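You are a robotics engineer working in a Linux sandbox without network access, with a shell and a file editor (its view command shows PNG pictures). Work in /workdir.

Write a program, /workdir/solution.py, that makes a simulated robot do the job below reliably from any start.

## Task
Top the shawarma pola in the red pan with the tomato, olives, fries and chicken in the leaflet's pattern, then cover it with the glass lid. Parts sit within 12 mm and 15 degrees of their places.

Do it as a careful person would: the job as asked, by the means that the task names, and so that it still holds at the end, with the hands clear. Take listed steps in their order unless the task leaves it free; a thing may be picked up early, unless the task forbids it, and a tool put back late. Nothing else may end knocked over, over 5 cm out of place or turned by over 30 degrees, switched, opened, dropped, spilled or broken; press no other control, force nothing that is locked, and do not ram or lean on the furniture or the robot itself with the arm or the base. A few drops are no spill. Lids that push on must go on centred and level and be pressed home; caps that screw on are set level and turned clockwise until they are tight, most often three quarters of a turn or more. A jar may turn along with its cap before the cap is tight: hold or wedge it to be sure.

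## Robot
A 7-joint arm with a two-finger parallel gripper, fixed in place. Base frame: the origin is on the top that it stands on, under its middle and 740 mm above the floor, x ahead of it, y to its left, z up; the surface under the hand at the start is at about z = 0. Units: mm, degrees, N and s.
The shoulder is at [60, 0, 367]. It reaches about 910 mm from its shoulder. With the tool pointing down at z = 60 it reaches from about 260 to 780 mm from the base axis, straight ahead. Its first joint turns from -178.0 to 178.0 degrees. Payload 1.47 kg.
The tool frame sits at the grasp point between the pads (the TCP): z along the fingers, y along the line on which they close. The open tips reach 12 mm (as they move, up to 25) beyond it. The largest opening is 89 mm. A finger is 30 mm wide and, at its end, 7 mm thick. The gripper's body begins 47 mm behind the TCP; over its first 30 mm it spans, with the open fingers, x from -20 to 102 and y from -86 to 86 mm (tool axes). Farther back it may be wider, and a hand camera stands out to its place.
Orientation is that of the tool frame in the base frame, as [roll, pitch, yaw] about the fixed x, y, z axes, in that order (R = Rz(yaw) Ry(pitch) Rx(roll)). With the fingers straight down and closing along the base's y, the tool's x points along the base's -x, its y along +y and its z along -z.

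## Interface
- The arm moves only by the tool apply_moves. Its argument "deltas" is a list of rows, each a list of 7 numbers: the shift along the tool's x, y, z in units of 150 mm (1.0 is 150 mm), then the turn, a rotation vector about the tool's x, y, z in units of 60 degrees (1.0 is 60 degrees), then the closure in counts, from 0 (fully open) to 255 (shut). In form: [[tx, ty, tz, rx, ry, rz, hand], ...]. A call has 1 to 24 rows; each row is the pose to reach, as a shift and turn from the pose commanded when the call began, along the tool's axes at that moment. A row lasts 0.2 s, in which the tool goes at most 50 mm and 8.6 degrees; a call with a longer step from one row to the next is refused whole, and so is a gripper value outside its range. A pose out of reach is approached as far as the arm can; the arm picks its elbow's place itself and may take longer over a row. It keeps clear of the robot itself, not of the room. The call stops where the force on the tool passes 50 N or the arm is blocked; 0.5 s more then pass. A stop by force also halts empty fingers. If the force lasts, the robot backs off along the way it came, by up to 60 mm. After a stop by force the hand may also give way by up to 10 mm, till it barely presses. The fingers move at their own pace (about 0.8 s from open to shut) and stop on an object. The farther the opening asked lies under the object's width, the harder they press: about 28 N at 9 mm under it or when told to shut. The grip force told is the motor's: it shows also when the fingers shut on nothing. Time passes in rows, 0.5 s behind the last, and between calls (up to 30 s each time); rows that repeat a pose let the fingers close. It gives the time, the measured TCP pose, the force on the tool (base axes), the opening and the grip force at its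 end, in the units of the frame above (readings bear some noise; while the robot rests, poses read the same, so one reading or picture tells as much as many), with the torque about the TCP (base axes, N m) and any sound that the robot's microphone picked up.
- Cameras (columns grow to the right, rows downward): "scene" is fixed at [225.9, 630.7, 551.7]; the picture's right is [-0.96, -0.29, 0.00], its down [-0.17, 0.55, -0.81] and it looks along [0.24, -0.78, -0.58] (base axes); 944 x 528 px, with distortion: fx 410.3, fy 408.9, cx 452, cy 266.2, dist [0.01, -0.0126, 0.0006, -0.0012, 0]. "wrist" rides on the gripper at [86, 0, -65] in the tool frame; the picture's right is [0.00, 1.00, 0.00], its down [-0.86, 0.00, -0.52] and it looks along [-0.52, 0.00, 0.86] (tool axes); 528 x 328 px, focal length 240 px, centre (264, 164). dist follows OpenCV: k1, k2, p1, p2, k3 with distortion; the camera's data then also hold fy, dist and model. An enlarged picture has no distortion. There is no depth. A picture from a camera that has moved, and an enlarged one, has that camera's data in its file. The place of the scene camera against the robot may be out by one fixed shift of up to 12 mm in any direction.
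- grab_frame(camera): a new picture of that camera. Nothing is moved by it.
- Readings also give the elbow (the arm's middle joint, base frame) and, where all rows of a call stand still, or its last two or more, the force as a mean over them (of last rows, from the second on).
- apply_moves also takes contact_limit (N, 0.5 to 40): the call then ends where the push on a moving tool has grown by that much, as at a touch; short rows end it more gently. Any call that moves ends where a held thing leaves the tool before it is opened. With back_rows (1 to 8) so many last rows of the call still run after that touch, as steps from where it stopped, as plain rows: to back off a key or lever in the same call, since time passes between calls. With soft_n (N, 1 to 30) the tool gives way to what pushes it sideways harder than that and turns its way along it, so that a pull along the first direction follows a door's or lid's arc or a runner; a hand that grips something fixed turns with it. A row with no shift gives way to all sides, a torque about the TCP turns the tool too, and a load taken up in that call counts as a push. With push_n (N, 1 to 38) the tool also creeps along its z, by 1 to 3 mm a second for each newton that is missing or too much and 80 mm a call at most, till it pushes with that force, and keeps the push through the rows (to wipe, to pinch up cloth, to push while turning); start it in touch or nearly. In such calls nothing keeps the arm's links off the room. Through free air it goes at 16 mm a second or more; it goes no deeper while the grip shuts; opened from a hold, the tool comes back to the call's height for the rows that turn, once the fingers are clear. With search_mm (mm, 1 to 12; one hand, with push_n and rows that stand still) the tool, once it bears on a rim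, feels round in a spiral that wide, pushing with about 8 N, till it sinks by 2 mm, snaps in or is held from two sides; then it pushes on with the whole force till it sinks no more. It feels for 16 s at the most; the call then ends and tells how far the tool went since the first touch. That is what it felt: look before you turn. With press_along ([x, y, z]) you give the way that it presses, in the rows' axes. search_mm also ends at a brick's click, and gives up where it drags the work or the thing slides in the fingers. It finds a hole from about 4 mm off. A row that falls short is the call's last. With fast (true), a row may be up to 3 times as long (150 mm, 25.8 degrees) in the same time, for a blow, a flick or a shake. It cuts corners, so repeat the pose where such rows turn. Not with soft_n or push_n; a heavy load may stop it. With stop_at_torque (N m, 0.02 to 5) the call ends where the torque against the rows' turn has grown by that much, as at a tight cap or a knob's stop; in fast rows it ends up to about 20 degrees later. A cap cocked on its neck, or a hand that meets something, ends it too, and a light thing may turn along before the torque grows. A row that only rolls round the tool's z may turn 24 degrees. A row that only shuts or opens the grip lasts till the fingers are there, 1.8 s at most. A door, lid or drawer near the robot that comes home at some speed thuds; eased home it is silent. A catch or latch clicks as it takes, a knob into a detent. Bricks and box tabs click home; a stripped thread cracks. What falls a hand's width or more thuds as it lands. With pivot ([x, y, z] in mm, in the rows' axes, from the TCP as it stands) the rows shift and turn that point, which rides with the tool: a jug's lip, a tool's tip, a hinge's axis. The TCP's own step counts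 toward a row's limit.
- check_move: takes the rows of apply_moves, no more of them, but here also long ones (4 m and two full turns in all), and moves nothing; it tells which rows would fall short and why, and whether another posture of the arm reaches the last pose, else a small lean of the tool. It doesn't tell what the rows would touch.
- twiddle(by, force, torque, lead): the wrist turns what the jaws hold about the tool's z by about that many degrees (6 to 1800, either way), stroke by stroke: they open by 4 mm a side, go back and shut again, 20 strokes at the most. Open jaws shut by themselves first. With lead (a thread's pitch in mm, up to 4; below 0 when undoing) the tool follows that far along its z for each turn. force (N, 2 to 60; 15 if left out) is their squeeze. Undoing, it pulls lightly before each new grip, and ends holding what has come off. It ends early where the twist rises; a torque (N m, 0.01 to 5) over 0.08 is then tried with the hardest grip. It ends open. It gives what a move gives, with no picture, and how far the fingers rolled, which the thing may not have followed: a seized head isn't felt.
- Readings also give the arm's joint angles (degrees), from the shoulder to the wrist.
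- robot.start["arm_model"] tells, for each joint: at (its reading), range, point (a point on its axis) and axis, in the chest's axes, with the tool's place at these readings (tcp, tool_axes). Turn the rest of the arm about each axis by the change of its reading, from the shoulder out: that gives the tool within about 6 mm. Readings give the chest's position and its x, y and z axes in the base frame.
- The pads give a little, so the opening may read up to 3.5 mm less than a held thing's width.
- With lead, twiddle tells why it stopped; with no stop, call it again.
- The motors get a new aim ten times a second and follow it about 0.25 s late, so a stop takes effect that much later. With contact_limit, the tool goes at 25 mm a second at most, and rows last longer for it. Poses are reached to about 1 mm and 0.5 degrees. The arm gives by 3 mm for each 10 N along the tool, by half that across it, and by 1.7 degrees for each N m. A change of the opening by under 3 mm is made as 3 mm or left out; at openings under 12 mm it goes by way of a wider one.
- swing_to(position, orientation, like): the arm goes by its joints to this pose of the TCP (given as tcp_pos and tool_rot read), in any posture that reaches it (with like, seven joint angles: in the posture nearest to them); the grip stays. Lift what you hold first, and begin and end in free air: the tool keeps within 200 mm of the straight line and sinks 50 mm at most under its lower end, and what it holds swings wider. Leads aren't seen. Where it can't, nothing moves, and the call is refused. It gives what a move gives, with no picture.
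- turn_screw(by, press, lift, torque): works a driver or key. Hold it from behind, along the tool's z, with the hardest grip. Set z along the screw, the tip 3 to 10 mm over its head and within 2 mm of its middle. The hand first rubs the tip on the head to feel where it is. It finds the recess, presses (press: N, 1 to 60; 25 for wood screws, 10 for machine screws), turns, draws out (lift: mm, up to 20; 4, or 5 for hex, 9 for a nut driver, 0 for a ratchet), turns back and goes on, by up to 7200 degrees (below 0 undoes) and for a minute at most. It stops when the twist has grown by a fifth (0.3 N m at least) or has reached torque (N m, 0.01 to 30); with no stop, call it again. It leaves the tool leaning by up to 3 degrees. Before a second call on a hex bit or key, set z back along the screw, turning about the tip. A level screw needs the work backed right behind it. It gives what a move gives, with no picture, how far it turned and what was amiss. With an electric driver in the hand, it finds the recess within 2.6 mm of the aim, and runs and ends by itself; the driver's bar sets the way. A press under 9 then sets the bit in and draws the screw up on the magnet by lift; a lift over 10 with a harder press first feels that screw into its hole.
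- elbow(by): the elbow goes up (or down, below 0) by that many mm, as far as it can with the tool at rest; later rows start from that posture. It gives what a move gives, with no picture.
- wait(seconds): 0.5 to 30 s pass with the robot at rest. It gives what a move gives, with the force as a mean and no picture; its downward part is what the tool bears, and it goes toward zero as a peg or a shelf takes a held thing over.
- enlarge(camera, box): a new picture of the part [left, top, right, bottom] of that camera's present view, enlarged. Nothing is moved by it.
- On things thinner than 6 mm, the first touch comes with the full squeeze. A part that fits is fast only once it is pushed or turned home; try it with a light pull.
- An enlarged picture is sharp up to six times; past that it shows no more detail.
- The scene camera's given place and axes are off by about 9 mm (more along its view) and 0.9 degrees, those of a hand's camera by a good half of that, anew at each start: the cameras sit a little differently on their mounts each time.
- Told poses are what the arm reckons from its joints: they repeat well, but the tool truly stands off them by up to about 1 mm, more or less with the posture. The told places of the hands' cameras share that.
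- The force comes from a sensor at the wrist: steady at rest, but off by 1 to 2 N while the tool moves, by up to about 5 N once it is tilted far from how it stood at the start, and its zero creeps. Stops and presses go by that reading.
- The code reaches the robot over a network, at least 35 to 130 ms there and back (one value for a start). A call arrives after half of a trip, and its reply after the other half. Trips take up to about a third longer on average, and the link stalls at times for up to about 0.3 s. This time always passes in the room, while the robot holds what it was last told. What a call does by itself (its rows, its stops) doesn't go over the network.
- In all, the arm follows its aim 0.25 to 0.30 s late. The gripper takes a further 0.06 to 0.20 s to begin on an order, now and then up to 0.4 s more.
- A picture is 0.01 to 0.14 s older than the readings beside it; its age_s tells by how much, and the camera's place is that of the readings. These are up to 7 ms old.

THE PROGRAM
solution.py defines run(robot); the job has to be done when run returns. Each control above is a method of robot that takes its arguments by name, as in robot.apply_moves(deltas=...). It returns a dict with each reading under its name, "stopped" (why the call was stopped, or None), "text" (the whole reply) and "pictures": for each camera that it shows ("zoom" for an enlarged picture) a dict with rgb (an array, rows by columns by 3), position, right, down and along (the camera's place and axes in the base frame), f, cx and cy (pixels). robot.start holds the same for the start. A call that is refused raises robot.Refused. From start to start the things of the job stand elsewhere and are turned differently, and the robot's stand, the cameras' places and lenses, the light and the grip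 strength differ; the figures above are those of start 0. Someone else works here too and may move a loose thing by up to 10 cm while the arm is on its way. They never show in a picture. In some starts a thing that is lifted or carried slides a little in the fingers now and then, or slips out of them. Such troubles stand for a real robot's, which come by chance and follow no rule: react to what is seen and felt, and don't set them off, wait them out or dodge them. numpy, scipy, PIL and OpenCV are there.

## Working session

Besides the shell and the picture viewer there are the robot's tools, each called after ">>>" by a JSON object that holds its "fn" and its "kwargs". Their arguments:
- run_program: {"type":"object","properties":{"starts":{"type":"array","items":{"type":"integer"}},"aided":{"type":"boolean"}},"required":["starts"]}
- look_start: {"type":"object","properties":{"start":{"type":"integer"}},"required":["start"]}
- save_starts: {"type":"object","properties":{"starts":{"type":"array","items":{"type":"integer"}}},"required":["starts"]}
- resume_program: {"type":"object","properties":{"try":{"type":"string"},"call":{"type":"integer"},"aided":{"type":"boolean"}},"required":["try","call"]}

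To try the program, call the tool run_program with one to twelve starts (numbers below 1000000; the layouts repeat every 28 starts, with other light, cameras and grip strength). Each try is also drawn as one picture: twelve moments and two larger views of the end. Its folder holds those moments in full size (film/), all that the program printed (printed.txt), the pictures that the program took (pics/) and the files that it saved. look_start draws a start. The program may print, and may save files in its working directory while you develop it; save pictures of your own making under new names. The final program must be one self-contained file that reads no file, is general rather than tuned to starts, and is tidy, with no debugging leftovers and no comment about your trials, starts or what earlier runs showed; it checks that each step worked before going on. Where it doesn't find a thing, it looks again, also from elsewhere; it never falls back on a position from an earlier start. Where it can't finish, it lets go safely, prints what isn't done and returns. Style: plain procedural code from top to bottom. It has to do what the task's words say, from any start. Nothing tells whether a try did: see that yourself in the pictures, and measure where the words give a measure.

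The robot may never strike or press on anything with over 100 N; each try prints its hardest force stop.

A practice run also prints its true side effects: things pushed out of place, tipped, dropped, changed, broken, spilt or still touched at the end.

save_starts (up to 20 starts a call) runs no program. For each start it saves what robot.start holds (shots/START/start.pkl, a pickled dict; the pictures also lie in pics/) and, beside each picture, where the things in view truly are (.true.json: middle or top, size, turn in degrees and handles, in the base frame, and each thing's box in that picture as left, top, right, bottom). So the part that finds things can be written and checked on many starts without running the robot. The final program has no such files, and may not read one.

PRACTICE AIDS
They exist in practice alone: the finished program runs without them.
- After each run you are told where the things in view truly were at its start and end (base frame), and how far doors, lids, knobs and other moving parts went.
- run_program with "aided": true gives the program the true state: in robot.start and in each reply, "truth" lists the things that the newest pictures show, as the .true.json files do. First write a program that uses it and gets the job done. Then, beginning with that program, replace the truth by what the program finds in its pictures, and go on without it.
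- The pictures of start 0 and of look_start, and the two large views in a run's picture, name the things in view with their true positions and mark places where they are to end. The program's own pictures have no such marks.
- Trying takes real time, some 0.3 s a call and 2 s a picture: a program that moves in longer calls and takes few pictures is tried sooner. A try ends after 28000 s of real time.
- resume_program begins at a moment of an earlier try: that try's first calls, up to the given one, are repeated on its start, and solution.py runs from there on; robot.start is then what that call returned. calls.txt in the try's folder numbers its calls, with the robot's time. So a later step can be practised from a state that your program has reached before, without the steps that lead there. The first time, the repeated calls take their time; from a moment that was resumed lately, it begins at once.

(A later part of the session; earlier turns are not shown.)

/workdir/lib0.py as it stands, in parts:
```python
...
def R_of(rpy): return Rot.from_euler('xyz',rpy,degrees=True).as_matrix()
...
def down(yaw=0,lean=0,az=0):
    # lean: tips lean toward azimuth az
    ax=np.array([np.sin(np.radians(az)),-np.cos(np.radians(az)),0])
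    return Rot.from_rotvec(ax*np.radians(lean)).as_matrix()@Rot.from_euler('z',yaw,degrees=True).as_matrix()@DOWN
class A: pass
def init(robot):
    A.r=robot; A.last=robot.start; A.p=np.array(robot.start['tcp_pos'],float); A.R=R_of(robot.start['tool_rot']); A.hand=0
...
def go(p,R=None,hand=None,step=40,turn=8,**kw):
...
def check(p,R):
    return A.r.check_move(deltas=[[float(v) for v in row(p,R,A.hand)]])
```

View /workdir/runs/003_start0/film.png

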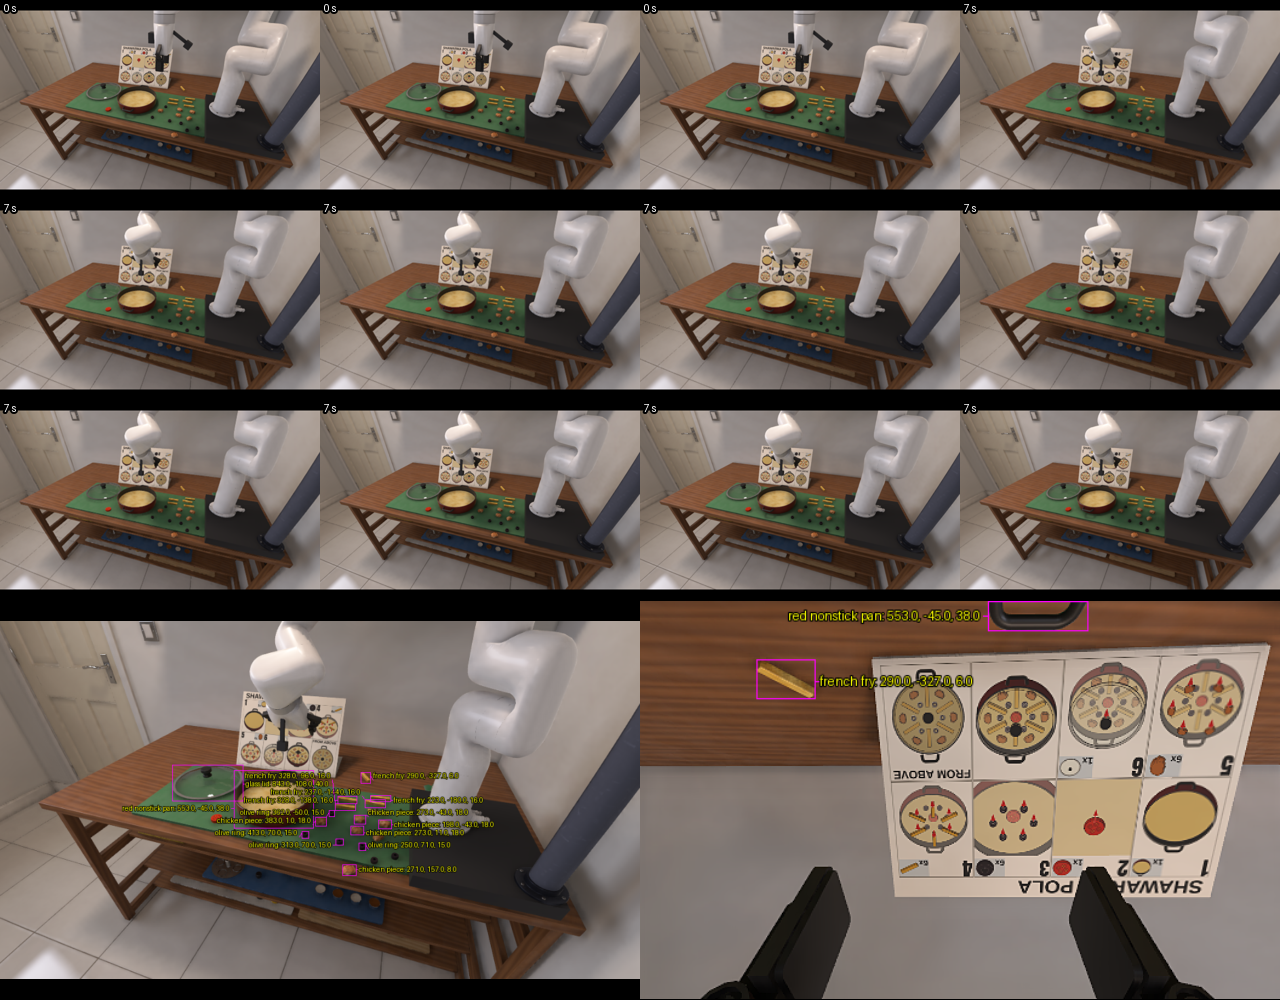

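```bash
cd /workdir; cat lib0.py > solution.py; cat >> solution.py <<'EOF'
def run(robot):
    init(robot)
    for cx,cy in [(237,95),(310,92),(386,88),(464,85),(241,180),(308,178),(375,178),(444,178)]:
        r=robot.enlarge(camera='wrist',box=[cx-50,cy-50,cx+50,cy+50]); print(r['text'],r['pictures']['zoom']['rgb'].shape)
EOF
```

```text
(no output)
```

>>> {"fn": "resume_program", "kwargs": {"try": "runs/003_start0", "call": 13}}

```text
start 0: the program ran to its end; ended at 8 s after 8 calls; force stops 0; side effects: none; picture: runs/004_start0/film.png
truly, at the start (base frame, mm): red nonstick pan middle [553.0, -45.0, 38.0], turned -180.0 degrees; glass lid middle [843.0, -108.0, 40.0], turned 91.0 degrees; french fry middle [290.0, -327.0, 6.0], turned 123.0 degrees; chicken piece middle [383.0, 1.0, 18.0], turned -154.0 degrees; olive ring middle [413.0, 70.0, 15.0], turned 0.0 degrees; french fry middle [223.0, -180.0, 16.0], turned -175.0 degrees; chicken piece middle [273.0, -43.0, 18.0], turned 165.0 degrees; olive ring middle [362.0, -50.0, 15.0], turned -62.0 degrees; french fry middle [328.0, -138.0, 16.0], turned -179.0 degrees; chicken piece middle [198.0, -43.0, 18.0], turned 176.0 degrees; olive ring middle [313.0, 70.0, 15.0], turned 0.0 degrees; french fry middle [237.0, -144.0, 16.0], turned 177.0 degrees; chicken piece middle [271.0, 157.0, 8.0], turned -152.0 degrees; olive ring middle [250.0, 71.0, 15.0], turned 160.0 degrees; french fry middle [328.0, -96.0, 16.0], turned -176.0 degrees; chicken piece middle [273.0, 11.0, 18.0], turned -178.0 degrees
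truly, at the end (base frame, mm): red nonstick pan middle [553.0, -45.0, 38.0], turned -180.0 degrees; glass lid middle [843.0, -108.0, 40.0], turned 91.0 degrees; french fry middle [290.0, -327.0, 6.0], turned 123.0 degrees; chicken piece middle [383.0, 1.0, 18.0], turned -154.0 degrees; olive ring middle [413.0, 70.0, 15.0], turned 0.0 degrees; french fry middle [223.0, -180.0, 16.0], turned -175.0 degrees; chicken piece middle [273.0, -43.0, 18.0], turned 165.0 degrees; olive ring middle [362.0, -50.0, 15.0], turned -62.0 degrees; french fry middle [328.0, -138.0, 16.0], turned -179.0 degrees; chicken piece middle [198.0, -43.0, 18.0], turned 176.0 degrees; olive ring middle [313.0, 70.0, 15.0], turned 0.0 degrees; french fry middle [237.0, -144.0, 16.0], turned 177.0 degrees; chicken piece middle [271.0, 157.0, 8.0], turned -152.0 degrees; olive ring middle [250.0, 71.0, 15.0], turned 160.0 degrees; french fry middle [328.0, -96.0, 16.0], turned -176.0 degrees; chicken piece middle [273.0, 11.0, 18.0], turned -178.0 degrees
3.28 times; it has an f, cx and cy of its own (328, 528, 3)
3.28 times; it has an f, cx and cy of its own (328, 528, 3)
3.28 times; it has an f, cx and cy of its own (328, 528, 3)
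3.28 times; it has an f, cx and cy of its own (328, 528, 3)
3.28 times; it has an f, cx and cy of its own (328, 528, 3)
3.28 times; it has an f, cx and cy of its own (328, 528, 3)
3.28 times; it has an f, cx and cy of its own (328, 528, 3)
3.28 times; it has an f, cx and cy of its own (328, 528, 3)
```

```bash
cd /workdir; ls runs/004_start0/pics; python3 -c "
from PIL import Image
import glob
fs=sorted(glob.glob('runs/004_start0/pics/*zoom.png'))
W=Image.new('RGB',(480*4,480*2))
order=[7,6,5,4,3,2,1,0]
for k,i in enumerate(order):
    im=Image.open(fs[i]).crop((100,0,428,328)).rotate(180).resize((480,480),Image.LANCZOS)
    W.paste(im,(k%4*480,k//4*480))
W.save('tmp/leaf.png')
"
```

```text
015_wrist.json
015_wrist.png
016_zoom.json
016_zoom.png
017_zoom.json
017_zoom.png
018_zoom.json
018_zoom.png
019_zoom.json
019_zoom.png
020_zoom.json
020_zoom.png
021_zoom.json
021_zoom.png
022_zoom.json
022_zoom.png
023_zoom.json
023_zoom.png
```

View /workdir/tmp/leaf.png

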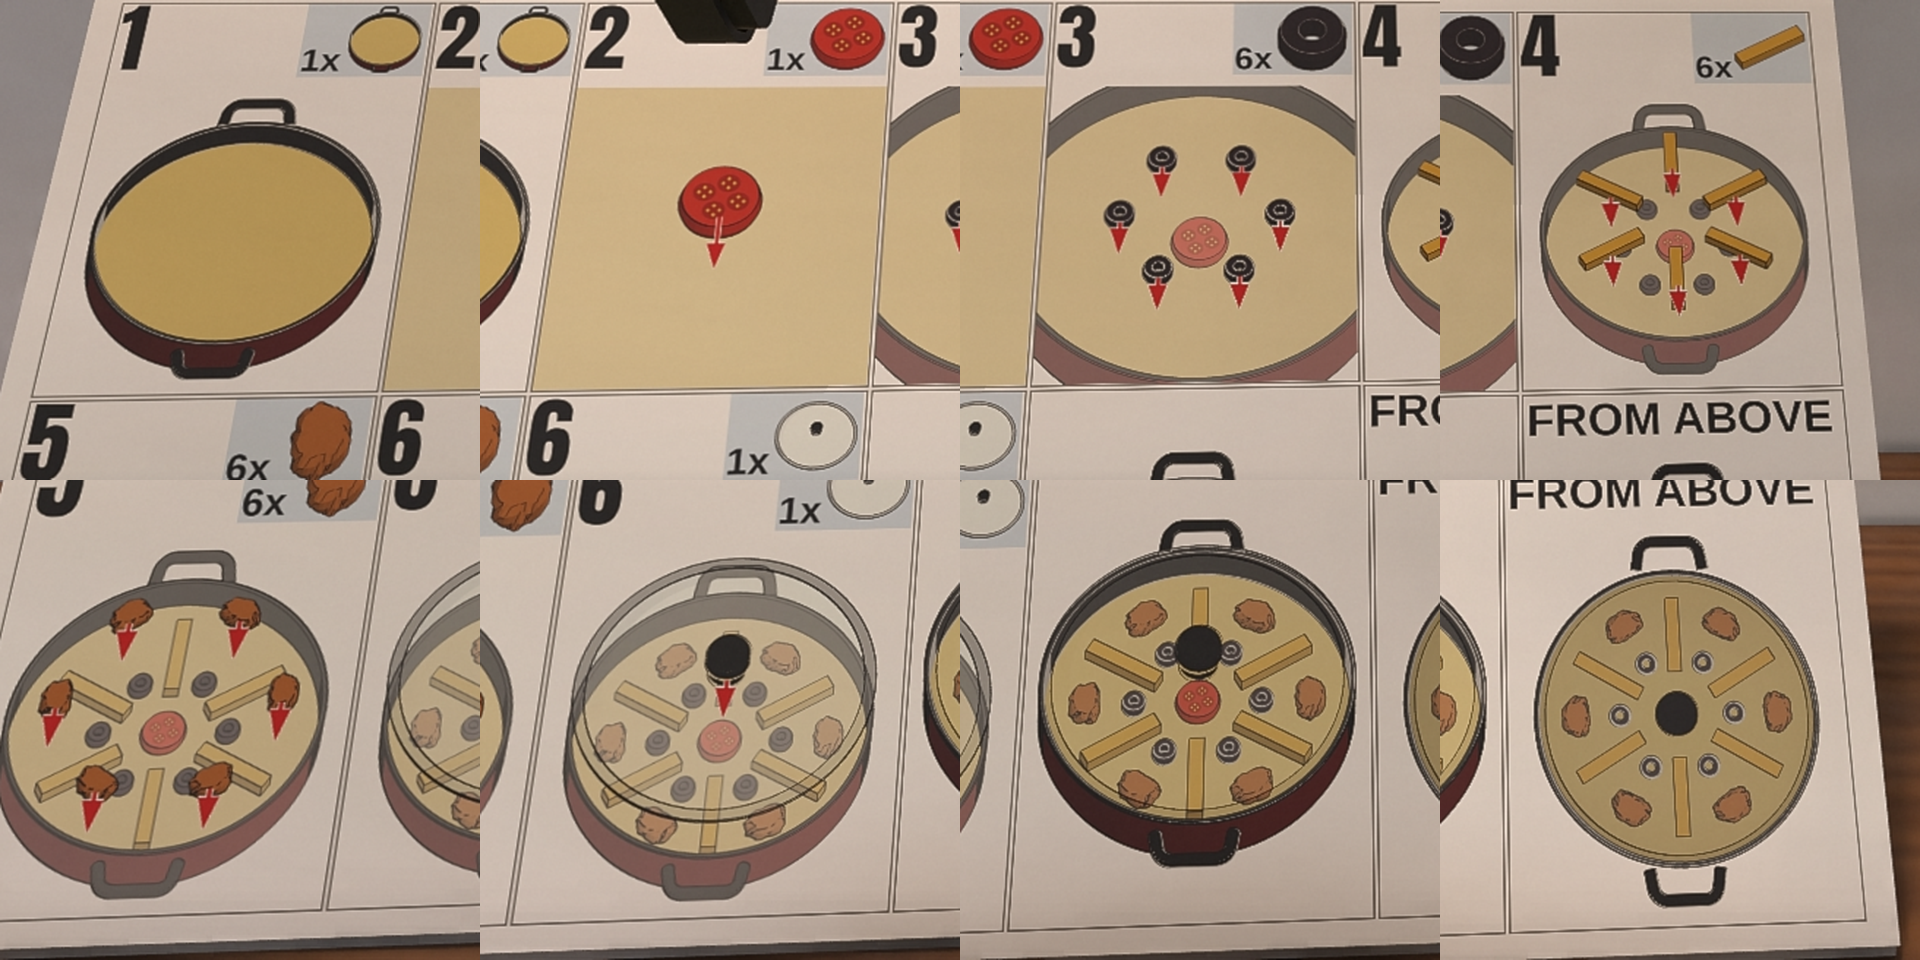

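```bash
cd /workdir; python3 -c "
import json,numpy as np
for i in range(28):
    T=json.load(open(f'shots/{i}/pics/000_scene.true.json'))['things']
    s=''
    for t in T[2:]:
        if t['tilt']!=0 or abs(t['foot_top_z'][0]-10)>0.6: s+=f\" | {t['name'][:5]} {t['centre']} y{t['yaw']} t{t['tilt']} {t['foot_top_z']} {t['size']}\"
    print(i,s)
"
cat lib0.py > solution.py; cat >> solution.py <<'EOF'
def run(robot):
    init(robot)
    go([430,-215,150],down(-90,40,-90))
    r=robot.grab_frame(camera='wrist')
EOF
```

```text
0  | frenc [290.0, -327.0, 6.0] y123.0 t0 [0.0, 12.0] [64.0, 12.0, 12.0] | chick [271.0, 157.0, 8.0] y-152.0 t180 [0.0, 16.0] [34.0, 23.0, 16.0]
1 
2  | frenc [221.0, -334.0, 6.0] y-121.0 t0 [0.0, 12.0] [64.0, 12.0, 12.0] | olive [281.0, 83.0, 10.0] y-166.0 t43 [-2.0, 22.0] [19.0, 19.0, 10.0] | olive [401.0, 84.0, 10.0] y-51.0 t37 [-2.0, 21.0] [19.0, 19.0, 10.0]
3  | frenc [244.0, -281.0, 6.0] y-89.0 t0 [0.0, 12.0] [64.0, 12.0, 12.0] | olive [219.0, 133.0, 10.0] y176.0 t41 [-1.0, 21.0] [19.0, 19.0, 10.0]
4  | frenc [294.0, -362.0, 6.0] y172.0 t0 [0.0, 12.0] [64.0, 12.0, 12.0] | olive [389.0, 139.0, 9.0] y-178.0 t90 [-4.0, 22.0] [19.0, 19.0, 10.0]
5  | frenc [289.0, -306.0, 6.0] y100.0 t0 [0.0, 12.0] [64.0, 12.0, 12.0] | olive [322.0, 134.0, 9.0] y0.0 t90 [-2.0, 20.0] [19.0, 19.0, 10.0]
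6  | frenc [243.0, -270.0, 6.0] y-1.0 t0 [0.0, 12.0] [64.0, 12.0, 12.0] | chick [400.0, 160.0, 8.0] y-7.0 t180 [0.0, 16.0] [34.0, 23.0, 16.0]
7  | frenc [264.0, -284.0, 6.0] y180.0 t0 [0.0, 12.0] [64.0, 12.0, 12.0]
8  | frenc [309.0, -277.0, 6.0] y-162.0 t0 [0.0, 12.0] [64.0, 12.0, 12.0] | olive [347.0, 139.0, 9.0] y-178.0 t90 [-2.0, 20.0] [19.0, 19.0, 10.0]
9  | frenc [192.0, -294.0, 6.0] y-27.0 t0 [0.0, 12.0] [64.0, 12.0, 12.0] | olive [281.0, 139.0, 9.0] y177.0 t90 [-2.0, 20.0] [19.0, 19.0, 10.0] | chick [391.0, 138.0, 12.0] y-174.0 t30 [-1.0, 25.0] [34.0, 23.0, 16.0]
10 
11  | frenc [323.0, -343.0, 6.0] y10.0 t0 [0.0, 12.0] [64.0, 12.0, 12.0]
12 
13  | chick [222.0, 137.0, 15.0] y100.0 t31 [-2.0, 31.0] [34.0, 23.0, 16.0]
14  | frenc [288.0, -367.0, 6.0] y42.0 t0 [0.0, 12.0] [64.0, 12.0, 12.0]
15  | frenc [294.0, -286.0, 6.0] y102.0 t0 [0.0, 12.0] [64.0, 12.0, 12.0]
16  | frenc [219.0, -254.0, 6.0] y163.0 t0 [0.0, 12.0] [64.0, 12.0, 12.0]
17 
18  | frenc [275.0, -240.0, 6.0] y-18.0 t90 [0.0, 12.0] [64.0, 12.0, 12.0] | chick [243.0, 159.0, 8.0] y6.0 t180 [0.0, 16.0] [34.0, 23.0, 16.0]
19  | frenc [314.0, -377.0, 6.0] y-72.0 t0 [0.0, 12.0] [64.0, 12.0, 12.0] | chick [320.0, 136.0, 14.0] y-98.0 t24 [-1.0, 28.0] [34.0, 23.0, 16.0] | olive [389.0, 135.0, 9.0] y69.0 t35 [-1.0, 20.0] [19.0, 19.0, 10.0]
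20  | frenc [193.0, -299.0, 6.0] y133.0 t0 [0.0, 12.0] [64.0, 12.0, 12.0] | olive [400.0, 133.0, 10.0] y-160.0 t40 [-2.0, 21.0] [19.0, 19.0, 10.0]
21  | frenc [293.0, -235.0, 13.0] y80.0 t12 [0.0, 25.0] [64.0, 12.0, 12.0] | chick [370.0, 128.0, 15.0] y127.0 t34 [-3.0, 33.0] [34.0, 23.0, 16.0]
22  | olive [267.0, 138.0, 9.0] y179.0 t90 [-2.0, 20.0] [19.0, 19.0, 10.0]
23  | frenc [295.0, -290.0, 6.0] y-87.0 t0 [0.0, 12.0] [64.0, 12.0, 12.0]
24  | frenc [296.0, -219.0, 16.0] y-60.0 t19 [0.0, 31.0] [64.0, 12.0, 12.0] | chick [339.0, 134.0, 13.0] y-170.0 t37 [-1.0, 26.0] [34.0, 23.0, 16.0]
25  | olive [266.0, 134.0, 9.0] y-71.0 t38 [-1.0, 20.0] [19.0, 19.0, 10.0]
26  | frenc [305.0, -218.0, 15.0] y102.0 t17 [0.0, 31.0] [64.0, 12.0, 12.0]
27  | frenc [297.0, -240.0, 12.0] y-119.0 t10 [0.0, 23.0] [64.0, 12.0, 12.0] | olive [347.0, 134.0, 10.0] y88.0 t37 [0.0, 19.0] [19.0, 19.0, 10.0]
```

>>> {"fn": "resume_program", "kwargs": {"try": "runs/003_start0", "call": 13}}

```text
start 0: the program ran to its end; ended at 8 s after 2 calls; force stops 0; side effects: none; picture: runs/005_start0/film.png
truly, at the start (base frame, mm): red nonstick pan middle [553.0, -45.0, 38.0], turned -180.0 degrees; glass lid middle [843.0, -108.0, 40.0], turned 91.0 degrees; french fry middle [290.0, -327.0, 6.0], turned 123.0 degrees; chicken piece middle [383.0, 1.0, 18.0], turned -154.0 degrees; olive ring middle [413.0, 70.0, 15.0], turned 0.0 degrees; french fry middle [223.0, -180.0, 16.0], turned -175.0 degrees; chicken piece middle [273.0, -43.0, 18.0], turned 165.0 degrees; olive ring middle [362.0, -50.0, 15.0], turned -62.0 degrees; french fry middle [328.0, -138.0, 16.0], turned -179.0 degrees; chicken piece middle [198.0, -43.0, 18.0], turned 176.0 degrees; olive ring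 middle [313.0, 70.0, 15.0], turned 0.0 degrees; french fry middle [237.0, -144.0, 16.0], turned 177.0 degrees; chicken piece middle [271.0, 157.0, 8.0], turned -152.0 degrees; olive ring middle [250.0, 71.0, 15.0], turned 160.0 degrees; french fry middle [328.0, -96.0, 16.0], turned -176.0 degrees; chicken piece middle [273.0, 11.0, 18.0], turned -178.0 degrees
truly, at the end (base frame, mm): red nonstick pan middle [553.0, -45.0, 38.0], turned -180.0 degrees; glass lid middle [843.0, -108.0, 40.0], turned 91.0 degrees; french fry middle [290.0, -327.0, 6.0], turned 123.0 degrees; chicken piece middle [383.0, 1.0, 18.0], turned -154.0 degrees; olive ring middle [413.0, 70.0, 15.0], turned 0.0 degrees; french fry middle [223.0, -180.0, 16.0], turned -175.0 degrees; chicken piece middle [273.0, -43.0, 18.0], turned 165.0 degrees; olive ring middle [362.0, -50.0, 15.0], turned -62.0 degrees; french fry middle [328.0, -138.0, 16.0], turned -179.0 degrees; chicken piece middle [198.0, -43.0, 18.0], turned 176.0 degrees; olive ring middle [313.0, 70.0, 15.0], turned 0.0 degrees; french fry middle [237.0, -144.0, 16.0], turned 177.0 degrees; chicken piece middle [271.0, 157.0, 8.0], turned -152.0 degrees; olive ring middle [250.0, 71.0, 15.0], turned 160.0 degrees; french fry middle [328.0, -96.0, 16.0], turned -176.0 degrees; chicken piece middle [273.0, 11.0, 18.0], turned -178.0 degrees
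```

```bash
cd /workdir; ls runs/005_start0/pics; cat runs/005_start0/printed.txt; python3 -c "
from PIL import Image
import glob
f=sorted(glob.glob('runs/005_start0/pics/*wrist.png'))[-1]
Image.open(f).resize((1056,656),Image.LANCZOS).save('tmp/a.png')"
```

```text
016_wrist.json
016_wrist.png
018_wrist.json
018_wrist.png
```

View /workdir/tmp/a.png

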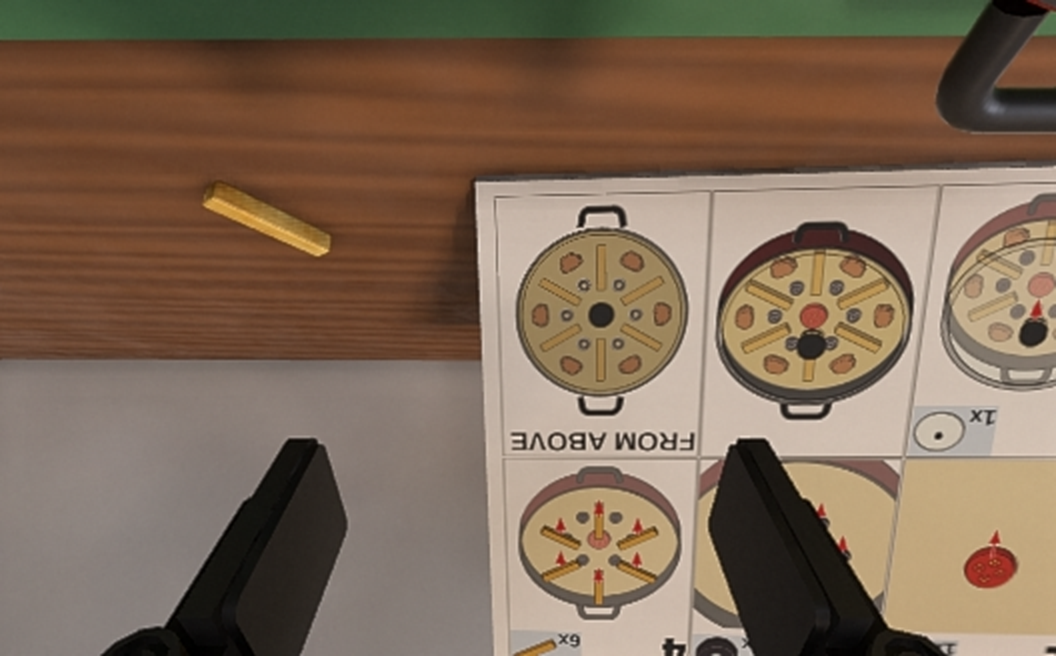

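```bash
cd /workdir; cat lib0.py > solution.py; cat >> solution.py <<'EOF'
def run(robot):
    init(robot)
    r=robot.enlarge(camera='wrist',box=[301-56,156-56,301+56,156+56])
    r=robot.enlarge(camera='wrist',box=[301-45,135-28,301+45,135+28])
    r=robot.enlarge(camera='wrist',box=[301-45,177-28,301+45,177+28])
    r=robot.enlarge(camera='wrist',box=[407-50,142-30,407+50,142+30])
    r=robot.enlarge(camera='wrist',box=[407-50,172-30,407+50,172+30])
EOF
```

```text
(no output)
```

>>> {"fn": "resume_program", "kwargs": {"try": "runs/005_start0", "call": 15}}

```text
start 0: the program ran to its end; ended at 9 s after 5 calls; force stops 0; side effects: none; picture: runs/006_start0/film.png
truly, at the start (base frame, mm): red nonstick pan middle [553.0, -45.0, 38.0], turned -180.0 degrees; glass lid middle [843.0, -108.0, 40.0], turned 91.0 degrees; french fry middle [290.0, -327.0, 6.0], turned 123.0 degrees; chicken piece middle [383.0, 1.0, 18.0], turned -154.0 degrees; olive ring middle [413.0, 70.0, 15.0], turned 0.0 degrees; french fry middle [223.0, -180.0, 16.0], turned -175.0 degrees; chicken piece middle [273.0, -43.0, 18.0], turned 165.0 degrees; olive ring middle [362.0, -50.0, 15.0], turned -62.0 degrees; french fry middle [328.0, -138.0, 16.0], turned -179.0 degrees; chicken piece middle [198.0, -43.0, 18.0], turned 176.0 degrees; olive ring middle [313.0, 70.0, 15.0], turned 0.0 degrees; french fry middle [237.0, -144.0, 16.0], turned 177.0 degrees; chicken piece middle [271.0, 157.0, 8.0], turned -152.0 degrees; olive ring middle [250.0, 71.0, 15.0], turned 160.0 degrees; french fry middle [328.0, -96.0, 16.0], turned -176.0 degrees; chicken piece middle [273.0, 11.0, 18.0], turned -178.0 degrees
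truly, at the end (base frame, mm): red nonstick pan middle [553.0, -45.0, 38.0], turned -180.0 degrees; glass lid middle [843.0, -108.0, 40.0], turned 91.0 degrees; french fry middle [290.0, -327.0, 6.0], turned 123.0 degrees; chicken piece middle [383.0, 1.0, 18.0], turned -154.0 degrees; olive ring middle [413.0, 70.0, 15.0], turned 0.0 degrees; french fry middle [223.0, -180.0, 16.0], turned -175.0 degrees; chicken piece middle [273.0, -43.0, 18.0], turned 165.0 degrees; olive ring middle [362.0, -50.0, 15.0], turned -62.0 degrees; french fry middle [328.0, -138.0, 16.0], turned -179.0 degrees; chicken piece middle [198.0, -43.0, 18.0], turned 176.0 degrees; olive ring middle [313.0, 70.0, 15.0], turned 0.0 degrees; french fry middle [237.0, -144.0, 16.0], turned 177.0 degrees; chicken piece middle [271.0, 157.0, 8.0], turned -152.0 degrees; olive ring middle [250.0, 71.0, 15.0], turned 160.0 degrees; french fry middle [328.0, -96.0, 16.0], turned -176.0 degrees; chicken piece middle [273.0, 11.0, 18.0], turned -178.0 degrees
```

```bash
cd /workdir; ls runs/006_start0/pics; cat > tmp/leaf.py <<'EOF'
import cv2,glob,numpy as np,json
fs=sorted(glob.glob('runs/006_start0/pics/*zoom.png'))
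ims=[cv2.imread(f) for f in fs]; cs=[json.load(open(f[:-3]+'json')) for f in fs]
# stitch 1,2 in wrist pixel coordinates x10
S=10
out=np.zeros((1120,1120,3),np.uint8)
for im,c in zip(ims[:3],cs[:3]):
    k=239.5/c['f']
    M=np.array([[k*S,0,(264-c['cx']*k-245)*S],[0,k*S,(164-c['cy']*k-100)*S]])
    w=cv2.warpAffine(im,M,(1120,1120),flags=cv2.INTER_CUBIC); m=cv2.erode(cv2.warpAffine(np.ones(im.shape[:2],np.uint8),M,(1120,1120)),np.ones((5,5)))>0
    out[m]=w[m]
out=cv2.rotate(out,cv2.ROTATE_180)
cv2.imwrite('tmp/a.png',out)
EOF
python3 tmp/leaf.py
```

```text
018_wrist.json
018_wrist.png
019_zoom.json
019_zoom.png
020_zoom.json
020_zoom.png
021_zoom.json
021_zoom.png
022_zoom.json
022_zoom.png
023_zoom.json
023_zoom.png
```

View /workdir/tmp/a.png

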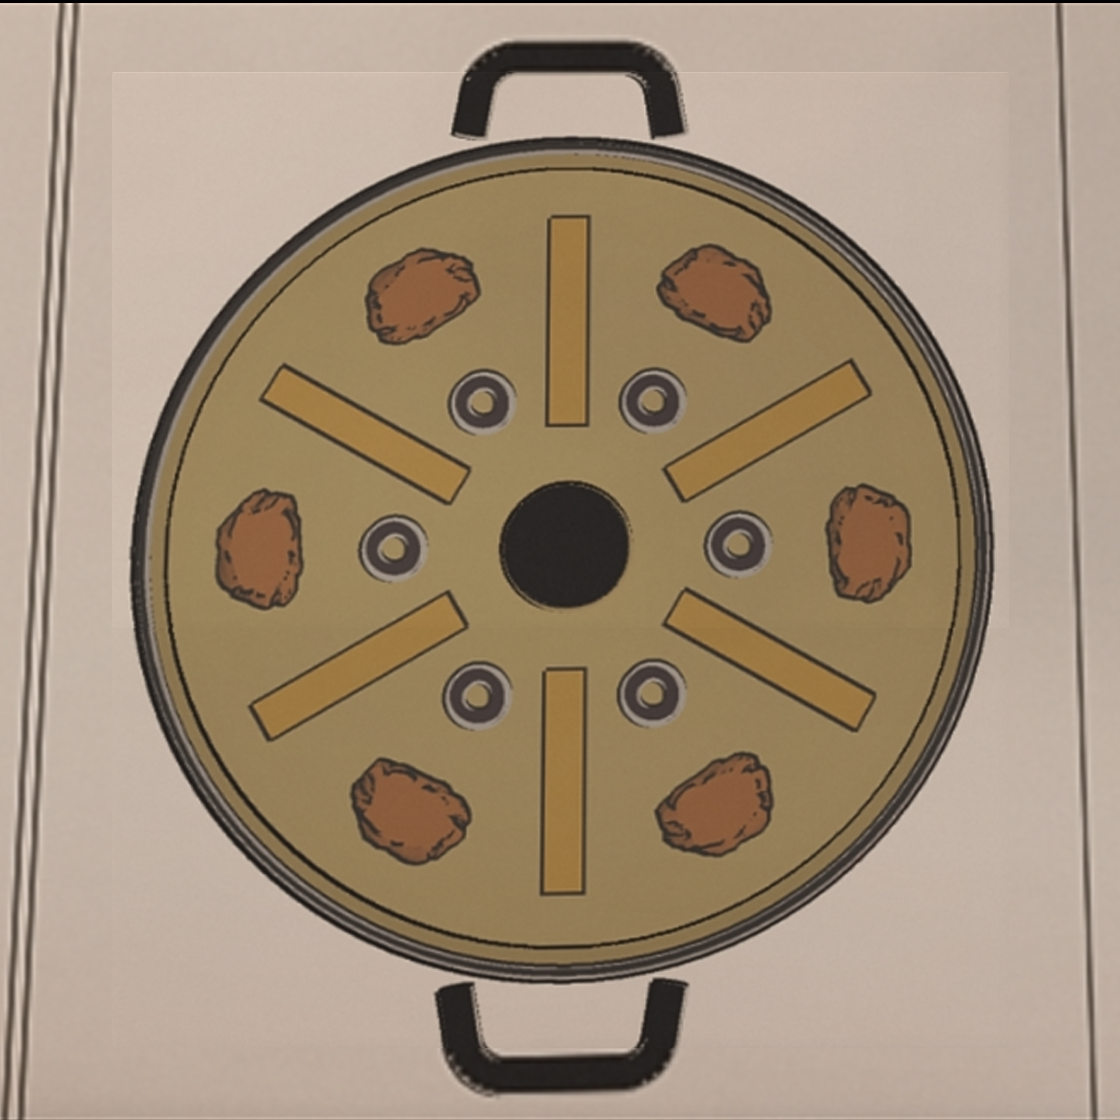

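```bash
cd /workdir; cat > tmp/kin.py <<'EOF'
import numpy as np,pickle
from scipy.spatial.transform import Rotation as Rot
d=pickle.load(open('/workdir/shots/0/start.pkl','rb')); M=d['arm_model']
def fk(q,M=M):
    R=np.eye(3); t=np.zeros(3); P=[];Ax=[]
    for i in range(7):
        p=R@np.array(M['point'][i])+t; a=R@np.array(M['axis'][i]); a/=np.linalg.norm(a)
        P.append(p);Ax.append(a)
        Q=Rot.from_rotvec(a*np.radians(q[i]-M['at'][i])).as_matrix()
        R=Q@R; t=Q@(t-p)+p
    return R@np.array(M['tcp'])+t+[0,0,367], R@np.array(M['tool_axes']).T, np.array(P)+[0,0,367],np.array(Ax)
if __name__=='__main__':
    np.set_printoptions(precision=2,suppress=True)
    for s in (0,5,24):
        M=pickle.load(open(f'/workdir/shots/{s}/start.pkl','rb'))['arm_model']
        print(*fk(np.zeros(7),M),sep='\n'); print(M['range'])
    for j4 in (140,150,160,170,181):
        P=fk([0,0,0,j4,0,0,0])[2]; print(j4,np.linalg.norm(P[4]-P[1]))
EOF
python3 tmp/kin.py; python3 -c "
import json,numpy as np
L=[]
for i in range(28):
    for t in json.load(open(f'shots/{i}/pics/000_scene.true.json'))['things'][2:]:
        c=t['centre']; L.append((round(np.hypot(c[0]-60,c[1])),t['name'][:5],c[0],c[1],t['yaw'],i))
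L.sort(); print(*L[:25],sep='\n')
a=np.array([l[2:4] for l in L]); print(a.min(0),a.max(0))
"
```

```text
[ -40.94    0.09 1249.3 ]
[[-1. -0.  0.]
 [ 0. -1.  0.]
 [ 0.  0.  1.]]
[[  60.      0.    367.  ]
 [  60.      0.    367.  ]
 [  60.04    0.01  660.  ]
 [ 112.56    0.05  660.02]
 [  35.07    0.02 1002.56]
 [  35.07    0.02 1002.56]
 [ -40.89    0.03 1099.6 ]]
[[ 0.  0.  1.]
 [ 0.  1.  0.]
 [-0. -0.  1.]
 [ 0.  1. -0.]
 [-0.  0.  1.]
 [ 0.  1. -0.]
 [ 0.  0.  1.]]
[[-175.0, 175.0], [-116.0, 118.0], [-175.0, 175.0], [-3.0, 181.0], [-175.0, 175.0], [-95.0, 178.0], [-175.0, 175.0]]
[ -41.17   -0.01 1249.33]
[[-1. -0.  0.]
 [ 0. -1. -0.]
 [ 0. -0.  1.]]
[[  60.      0.    367.  ]
 [  60.      0.    367.  ]
 [  60.01   -0.03  660.01]
 [ 112.47    0.05  660.03]
 [  34.89    0.02 1002.52]
 [  34.89    0.02 1002.52]
 [ -41.11    0.   1099.53]]
[[ 0.  0.  1.]
 [ 0.  1.  0.]
 [ 0. -0.  1.]
 [ 0.  1.  0.]
 [-0. -0.  1.]
 [ 0.  1.  0.]
 [ 0. -0.  1.]]
[[-175.0, 175.0], [-116.0, 118.0], [-175.0, 175.0], [-3.0, 181.0], [-175.0, 175.0], [-95.0, 178.0], [-175.0, 175.0]]
[ -41.11    0.11 1249.29]
[[-1. -0.  0.]
 [ 0. -1.  0.]
 [ 0.  0.  1.]]
[[  60.      0.    367.  ]
 [  60.      0.    367.  ]
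 [  59.96    0.04  660.  ]
 [ 112.4     0.02  659.97]
 [  34.81    0.07 1002.47]
 [  34.81    0.07 1002.47]
 [ -41.14    0.08 1099.49]]
[[ 0.  0.  1.]
 [ 0.  1.  0.]
 [-0.  0.  1.]
 [ 0.  1. -0.]
 [-0.  0.  1.]
 [ 0.  1. -0.]
 [ 0.  0.  1.]]
[[-175.0, 175.0], [-116.0, 118.0], [-175.0, 175.0], [-3.0, 181.0], [-175.0, 175.0], [-95.0, 178.0], [-175.0, 175.0]]
140 341.7061532133061
150 293.05459616383155
160 242.54862481435012
170 190.87050107339113
181 134.070909324803
(145, 'chick', 198.0, -43.0, 176.0, 0)
(145, 'chick', 198.0, -43.0, 176.0, 3)
(145, 'chick', 198.0, -43.0, 176.0, 4)
(145, 'chick', 198.0, -43.0, 176.0, 5)
(145, 'chick', 198.0, -43.0, 176.0, 7)
(145, 'chick', 198.0, -43.0, 176.0, 9)
(145, 'chick', 198.0, -43.0, 176.0, 11)
(145, 'chick', 198.0, -43.0, 176.0, 12)
(145, 'chick', 198.0, -43.0, 176.0, 14)
(145, 'chick', 198.0, -43.0, 176.0, 15)
(145, 'chick', 198.0, -43.0, 176.0, 22)
(145, 'chick', 198.0, -43.0, 176.0, 25)
(145, 'chick', 198.0, -43.0, 176.0, 27)
(145, 'chick', 201.0, -34.0, 175.0, 16)
(147, 'chick', 200.0, -44.0, 174.0, 21)
(147, 'chick', 202.0, -38.0, 175.0, 13)
(148, 'chick', 205.0, -30.0, 176.0, 17)
(151, 'chick', 204.0, -47.0, 176.0, 24)
(152, 'chick', 201.0, -57.0, 82.0, 23)
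(154, 'chick', 211.0, -31.0, -20.0, 6)
(160, 'chick', 214.0, -42.0, 62.0, 1)
(165, 'chick', 222.0, -32.0, -152.0, 18)
(166, 'chick', 198.0, -93.0, 176.0, 2)
(166, 'chick', 220.0, -46.0, 39.0, 10)
(168, 'chick', 220.0, -50.0, 134.0, 8)
[ 192. -377.] [713. 160.]
```

```bash
cd /workdir; cat lib0.py > solution.py; cat >> solution.py <<'EOF'
import time
def rpy(R): return [float(v) for v in Rot.from_matrix(R).as_euler('xyz',degrees=True)]
def sync(r):
    A.last=r; A.p=np.array(r['tcp_pos'],float); A.R=R_of(r['tool_rot'])
def J(r=None): 
    r=r or A.last; return (r['t'],r['tcp_pos'],r['tool_rot'],r['joint angles'])
def run(robot):
    init(robot)
    t=time.time()
    go([400,0,350]); print(J(),time.time()-t)
    r=robot.swing_to(position=[420,0,330],orientation=rpy(down(180,31,0)),like=[0,-20,0,130,0,40,0]); sync(r); print(r['text'],time.time()-t)
    go([420,0,330],down(180,31,0)); print(J(),time.time()-t)
    robot.grab_frame(camera='wrist'); print(time.time()-t)
    robot.grab_frame(camera='scene'); print(time.time()-t)
    go([330,-40,150],down(180)); print(J(),time.time()-t)
    robot.grab_frame(camera='wrist'); print(time.time()-t)
    go([260,-43,110],down(180,15,180)); print(J())
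    robot.grab_frame(camera='wrist')
    for x in (198,180):
      for lean in (5,10,15,20):
        for yaw in (180,135,90,45):
            print(x,lean,yaw,check([x,-43,32],down(yaw,lean,180-17))['text'][:150])
    print(time.time()-t)
EOF
python3 -c "
import json
for i in range(28):
    for t in json.load(open(f'shots/{i}/pics/000_scene.true.json'))['things'][2:]:
        if t['centre'][0]>450: print(i,t)
"
```

```text
24 {'name': 'olive ring', 'centre': [713.0, -63.0, 15.0], 'size': [19.0, 19.0, 10.0], 'yaw': 21.0, 'tilt': 0, 'foot_top_z': [10.0, 20.0], 'box': [254, 242, 258, 250]}
```

>>> {"fn": "run_program", "kwargs": {"starts": [0], "aided": true}}

```text
start 0: the program crashed; ended at 1 s after 2 calls; force stops 0; side effects: none; picture: runs/007_start0/film.png
truly, at the start (base frame, mm): red nonstick pan middle [553.0, -45.0, 38.0], turned -180.0 degrees; glass lid middle [843.0, -108.0, 40.0], turned 91.0 degrees; french fry middle [290.0, -327.0, 6.0], turned 123.0 degrees; chicken piece middle [383.0, 1.0, 18.0], turned -154.0 degrees; olive ring middle [413.0, 70.0, 15.0], turned 0.0 degrees; french fry middle [223.0, -180.0, 16.0], turned -175.0 degrees; chicken piece middle [273.0, -43.0, 18.0], turned 165.0 degrees; olive ring middle [362.0, -50.0, 15.0], turned -62.0 degrees; french fry middle [328.0, -138.0, 16.0], turned -179.0 degrees; chicken piece middle [198.0, -43.0, 18.0], turned 176.0 degrees; olive ring middle [313.0, 70.0, 15.0], turned 0.0 degrees; french fry middle [237.0, -144.0, 16.0], turned 177.0 degrees; chicken piece middle [271.0, 157.0, 8.0], turned -152.0 degrees; olive ring middle [250.0, 71.0, 15.0], turned 160.0 degrees; french fry middle [328.0, -96.0, 16.0], turned -176.0 degrees; chicken piece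 middle [273.0, 11.0, 18.0], turned -178.0 degrees
truly, at the end (base frame, mm): red nonstick pan middle [553.0, -45.0, 38.0], turned -180.0 degrees; glass lid middle [843.0, -108.0, 40.0], turned 91.0 degrees; french fry middle [290.0, -327.0, 6.0], turned 123.0 degrees; chicken piece middle [383.0, 1.0, 18.0], turned -154.0 degrees; olive ring middle [413.0, 70.0, 15.0], turned 0.0 degrees; french fry middle [223.0, -180.0, 16.0], turned -175.0 degrees; chicken piece middle [273.0, -43.0, 18.0], turned 165.0 degrees; olive ring middle [362.0, -50.0, 15.0], turned -62.0 degrees; french fry middle [328.0, -138.0, 16.0], turned -179.0 degrees; chicken piece middle [198.0, -43.0, 18.0], turned 176.0 degrees; olive ring middle [313.0, 70.0, 15.0], turned 0.0 degrees; french fry middle [237.0, -144.0, 16.0], turned 177.0 degrees; chicken piece middle [271.0, 157.0, 8.0], turned -152.0 degrees; olive ring middle [250.0, 71.0, 15.0], turned 160.0 degrees; french fry middle [328.0, -96.0, 16.0], turned -176.0 degrees; chicken piece middle [273.0, 11.0, 18.0], turned -178.0 degrees
(1.2, [399.6, -0.8, 349.8], [179.8, -0.1, -180.0], [64.9, -46.4, -50.4, 135.9, -34.3, 79.9, -148.2]) 2.9517476558685303
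Traceback (most recent call last):
  File "solution.py", line 39, in run
    r=robot.swing_to(position=[420,0,330],orientation=rpy(down(180,31,0)),like=[0,-20,0,130,0,40,0]); sync(r); print(r['text'],time.time()-t)
Refused: it found no way there; nothing moved
```

```bash
cd /workdir; python3 - <<'EOF'
s=open('solution.py').read()
s=s.replace("""    r=robot.swing_to(position=[420,0,330],orientation=rpy(down(180,31,0)),like=[0,-20,0,130,0,40,0]); sync(r); print(r['text'],time.time()-t)
""","""    go([400,0,350],down(-90)); print(J())
    go([400,0,350],down(-180)); print(J(),A.last['elbow'])
    r=robot.elbow(by=200); print(r['text'],time.time()-t)
""")
open('solution.py','w').write(s)
EOF
```

```text
(no output)
```

>>> {"fn": "run_program", "kwargs": {"starts": [0], "aided": true}}

```text
start 0: the program ran to its end; ended at 17 s after 43 calls; force stops 0; side effects: none; picture: runs/008_start0/film.png
truly, at the start (base frame, mm): red nonstick pan middle [553.0, -45.0, 38.0], turned -180.0 degrees; glass lid middle [843.0, -108.0, 40.0], turned 91.0 degrees; french fry middle [290.0, -327.0, 6.0], turned 123.0 degrees; chicken piece middle [383.0, 1.0, 18.0], turned -154.0 degrees; olive ring middle [413.0, 70.0, 15.0], turned 0.0 degrees; french fry middle [223.0, -180.0, 16.0], turned -175.0 degrees; chicken piece middle [273.0, -43.0, 18.0], turned 165.0 degrees; olive ring middle [362.0, -50.0, 15.0], turned -62.0 degrees; french fry middle [328.0, -138.0, 16.0], turned -179.0 degrees; chicken piece middle [198.0, -43.0, 18.0], turned 176.0 degrees; olive ring middle [313.0, 70.0, 15.0], turned 0.0 degrees; french fry middle [237.0, -144.0, 16.0], turned 177.0 degrees; chicken piece middle [271.0, 157.0, 8.0], turned -152.0 degrees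; olive ring middle [250.0, 71.0, 15.0], turned 160.0 degrees; french fry middle [328.0, -96.0, 16.0], turned -176.0 degrees; chicken piece middle [273.0, 11.0, 18.0], turned -178.0 degrees
truly, at the end (base frame, mm): red nonstick pan middle [553.0, -45.0, 38.0], turned -180.0 degrees; glass lid middle [843.0, -108.0, 40.0], turned 91.0 degrees; chicken piece middle [383.0, 1.0, 18.0], turned -154.0 degrees; olive ring middle [413.0, 70.0, 15.0], turned 0.0 degrees; french fry middle [223.0, -180.0, 16.0], turned -175.0 degrees; chicken piece middle [273.0, -43.0, 18.0], turned 165.0 degrees; olive ring middle [362.0, -50.0, 15.0], turned -62.0 degrees; french fry middle [328.0, -138.0, 16.0], turned -179.0 degrees; chicken piece middle [198.0, -43.0, 18.0], turned 176.0 degrees; olive ring middle [313.0, 70.0, 15.0], turned 0.0 degrees; french fry middle [237.0, -144.0, 16.0], turned 177.0 degrees; chicken piece middle [271.0, 157.0, 8.0], turned -152.0 degrees; olive ring middle [250.0, 71.0, 15.0], turned 160.0 degrees; french fry middle [328.0, -96.0, 16.0], turned -176.0 degrees; chicken piece middle [273.0, 11.0, 18.0], turned -178.0 degrees; olive ring middle [213.0, 113.0, 15.0], turned 152.0 degrees
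 the arm reaches the last po
198 15 180 every row is in reach
198 15 135 every row is in reach
198 15 90 would fall short: row 1 (row 1: the arm would meet the robot's body; short by 6.0 mm and 5.0 degrees; no clear posture reaches the last pose from here
198 15 45 every row is in reach
198 20 180 every row is in reach
198 20 135 every row is in reach
198 20 90 every row is in reach
198 20 45 every row is in reach
180 5 180 would fall short: row 1 (row 1: the arm would meet the robot's body; short by 8.0 mm and 1.0 degrees; no clear posture reaches the last pose from here
180 5 135 would fall short: row 1 (row 1: the arm would meet the robot's body; short by 14.0 mm and 6.0 degrees; no clear posture reaches the last pose from her
180 5 90 would fall short: row 1 (row 1: the arm would meet the robot's body; short by 30.0 mm and 24.0 degrees; no clear posture reaches the last pose from he
180 5 45 would fall short: row 1 (row 1: the arm would meet the robot's body; short by 37.0 mm and 45.0 degrees; no clear posture reaches the last pose from he
180 10 180 every row is in reach
180 10 135 would fall short: row 1 (row 1: the arm would meet the robot's body; short by 9.0 mm and 4.0 degrees; no clear posture reaches the last pose from here
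180 10 90 would fall short: row 1 (row 1: the arm would meet the robot's body; short by 26.0 mm and 20.0 degrees; no clear posture reaches the last pose from he
180 10 45 would fall short: row 1 (row 1: the arm would meet the robot's body; short by 34.0 mm and 41.0 degrees; no clear posture reaches the last pose from he
180 15 180 every row is in reach
180 15 135 would fall short: row 1 (row 1: the arm would meet the robot's body; short by 6.0 mm and 2.0 degrees; no clear posture reaches the last pose from here
180 15 90 would fall short: row 1 (row 1: the arm would meet the robot's body; short by 21.0 mm and 17.0 degrees; no clear posture reaches the last pose from he
180 15 45 would fall short: row 1 (row 1: the arm would meet the robot's body; short by 30.0 mm and 36.0 degrees; no clear posture reaches the last pose from he
180 20 180 every row is in reach
180 20 135 every row is in reach
180 20 90 would fall short: row 1 (row 1: the arm would meet the robot's body; short by 18.0 mm and 14.0 degrees; no clear posture reaches the last pose from he
180 20 45 would fall short: row 1 (row 1: the arm would meet the robot's body; short by 21.0 mm and 26.0 degrees; no clear posture reaches the last pose from he
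73.87027955055237
```

```bash
cd /workdir; head -30 runs/008_start0/printed.txt | cut -c1-200; cat > mont.py <<'EOF'
import sys,glob
from PIL import Image,ImageDraw
# usage: mont.py cols scale files...
cols=int(sys.argv[1]); sc=float(sys.argv[2]); fs=sys.argv[3:]
ims=[Image.open(f).convert('RGB') for f in fs]
w,h=int(ims[0].width*sc),int(ims[0].height*sc)
W=Image.new('RGB',(w*cols,h*((len(ims)+cols-1)//cols)))
for k,(f,im) in enumerate(zip(fs,ims)):
    im=im.resize((w,h),Image.LANCZOS); p=f.split('/'); ImageDraw.Draw(im).text((3,3),(p[1][:12]+' ' if len(p)>2 else '')+p[-1][:-4],fill=(255,255,0),font_size=13)
    W.paste(im,(k%cols*w,k//cols*h))
W.save('/workdir/tmp/a.png')
EOF
python3 mont.py 2 1.6 $(ls runs/008_start0/pics/*.png | tail -4)
```

```text
(1.4, [399.7, -0.4, 350.5], [179.9, 0.0, -180.0], [64.9, -46.3, -50.3, 135.8, -34.3, 80.0, -148.1]) 3.8445444107055664
(4.4, [400.2, -0.6, 350.0], [-179.8, 0.1, 89.9], [44.6, -33.7, -37.2, 137.1, -20.7, 72.2, -70.9])
(7.4, [399.8, -0.2, 350.0], [180.0, 0.2, 0.0], [24.9, -28.3, -21.3, 137.9, -10.6, 69.3, 9.7]) [-19.1, -57.9, 647.9]
t: 8.6
tcp_pos: [399.8, 0.1, 350.0]
tool_rot: [180.0, 0.2, 0.2]
force: [0.1, -0.2, 0.2]
ft_torque: [0.02, 0.0, 0.0]
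grip_width: 88.9
finger_force: 0.0
joint angles: [9.1, -26.4, -7.8, 138.1, -3.8, 68.3, 3.2]
elbow: [-21.8, -20.1, 653.0]
out of reach, approached as far as the arm can: row 1
chest position: [-0.2, 0.0, 366.9]
chest axes: [[1.0, 0.0, 0.0], [0.0, 1.0, 0.0], [0.0, 0.0, 1.0]] 23.523356914520264
(10.0, [419.4, 0.2, 330.3], [179.8, -31.0, 0.1], [5.3, -44.1, -6.2, 165.1, -9.1, 28.1, 6.5]) 27.110402584075928
28.595203161239624
30.460607051849365
(12.0, [329.6, -40.8, 149.5], [-179.9, 0.0, -0.2], [3.8, -16.7, -14.7, 168.4, -8.8, 28.1, -2.4]) 35.38544726371765
36.52554631233215
(13.4, [259.6, -43.6, 109.8], [179.8, 14.9, -0.3], [2.9, -9.3, -14.8, 169.4, -9.5, 34.5, -2.6])
198 5 180 every row is in reach
198 5 135 every row is in reach
198 5 90 would fall short: row 1 (row 1: the arm would meet the robot's body; short by 18.0 mm and 16.0 degrees; no clear posture reaches the last pose from he
198 5 45 would fall short: row 1 (row 1: the arm would meet the robot's body; short by 26.0 mm and 34.0 degrees; no clear posture reaches the last pose from he
198 10 180 every row is in reach
198 10 135 every row is in reach
198 10 90 would fall short: row 1 (row 1: the arm would meet the robot's body; short by 12.0 mm and 11.0 degrees; no clear posture reaches the last pose from he
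198 10 45 would fall short: row 1 (row 1: the arm would meet the robot's body; short by 18.0 mm and 25.0 degrees; another posture of the arm reaches the last po
198 15 180 every row is in reach
```

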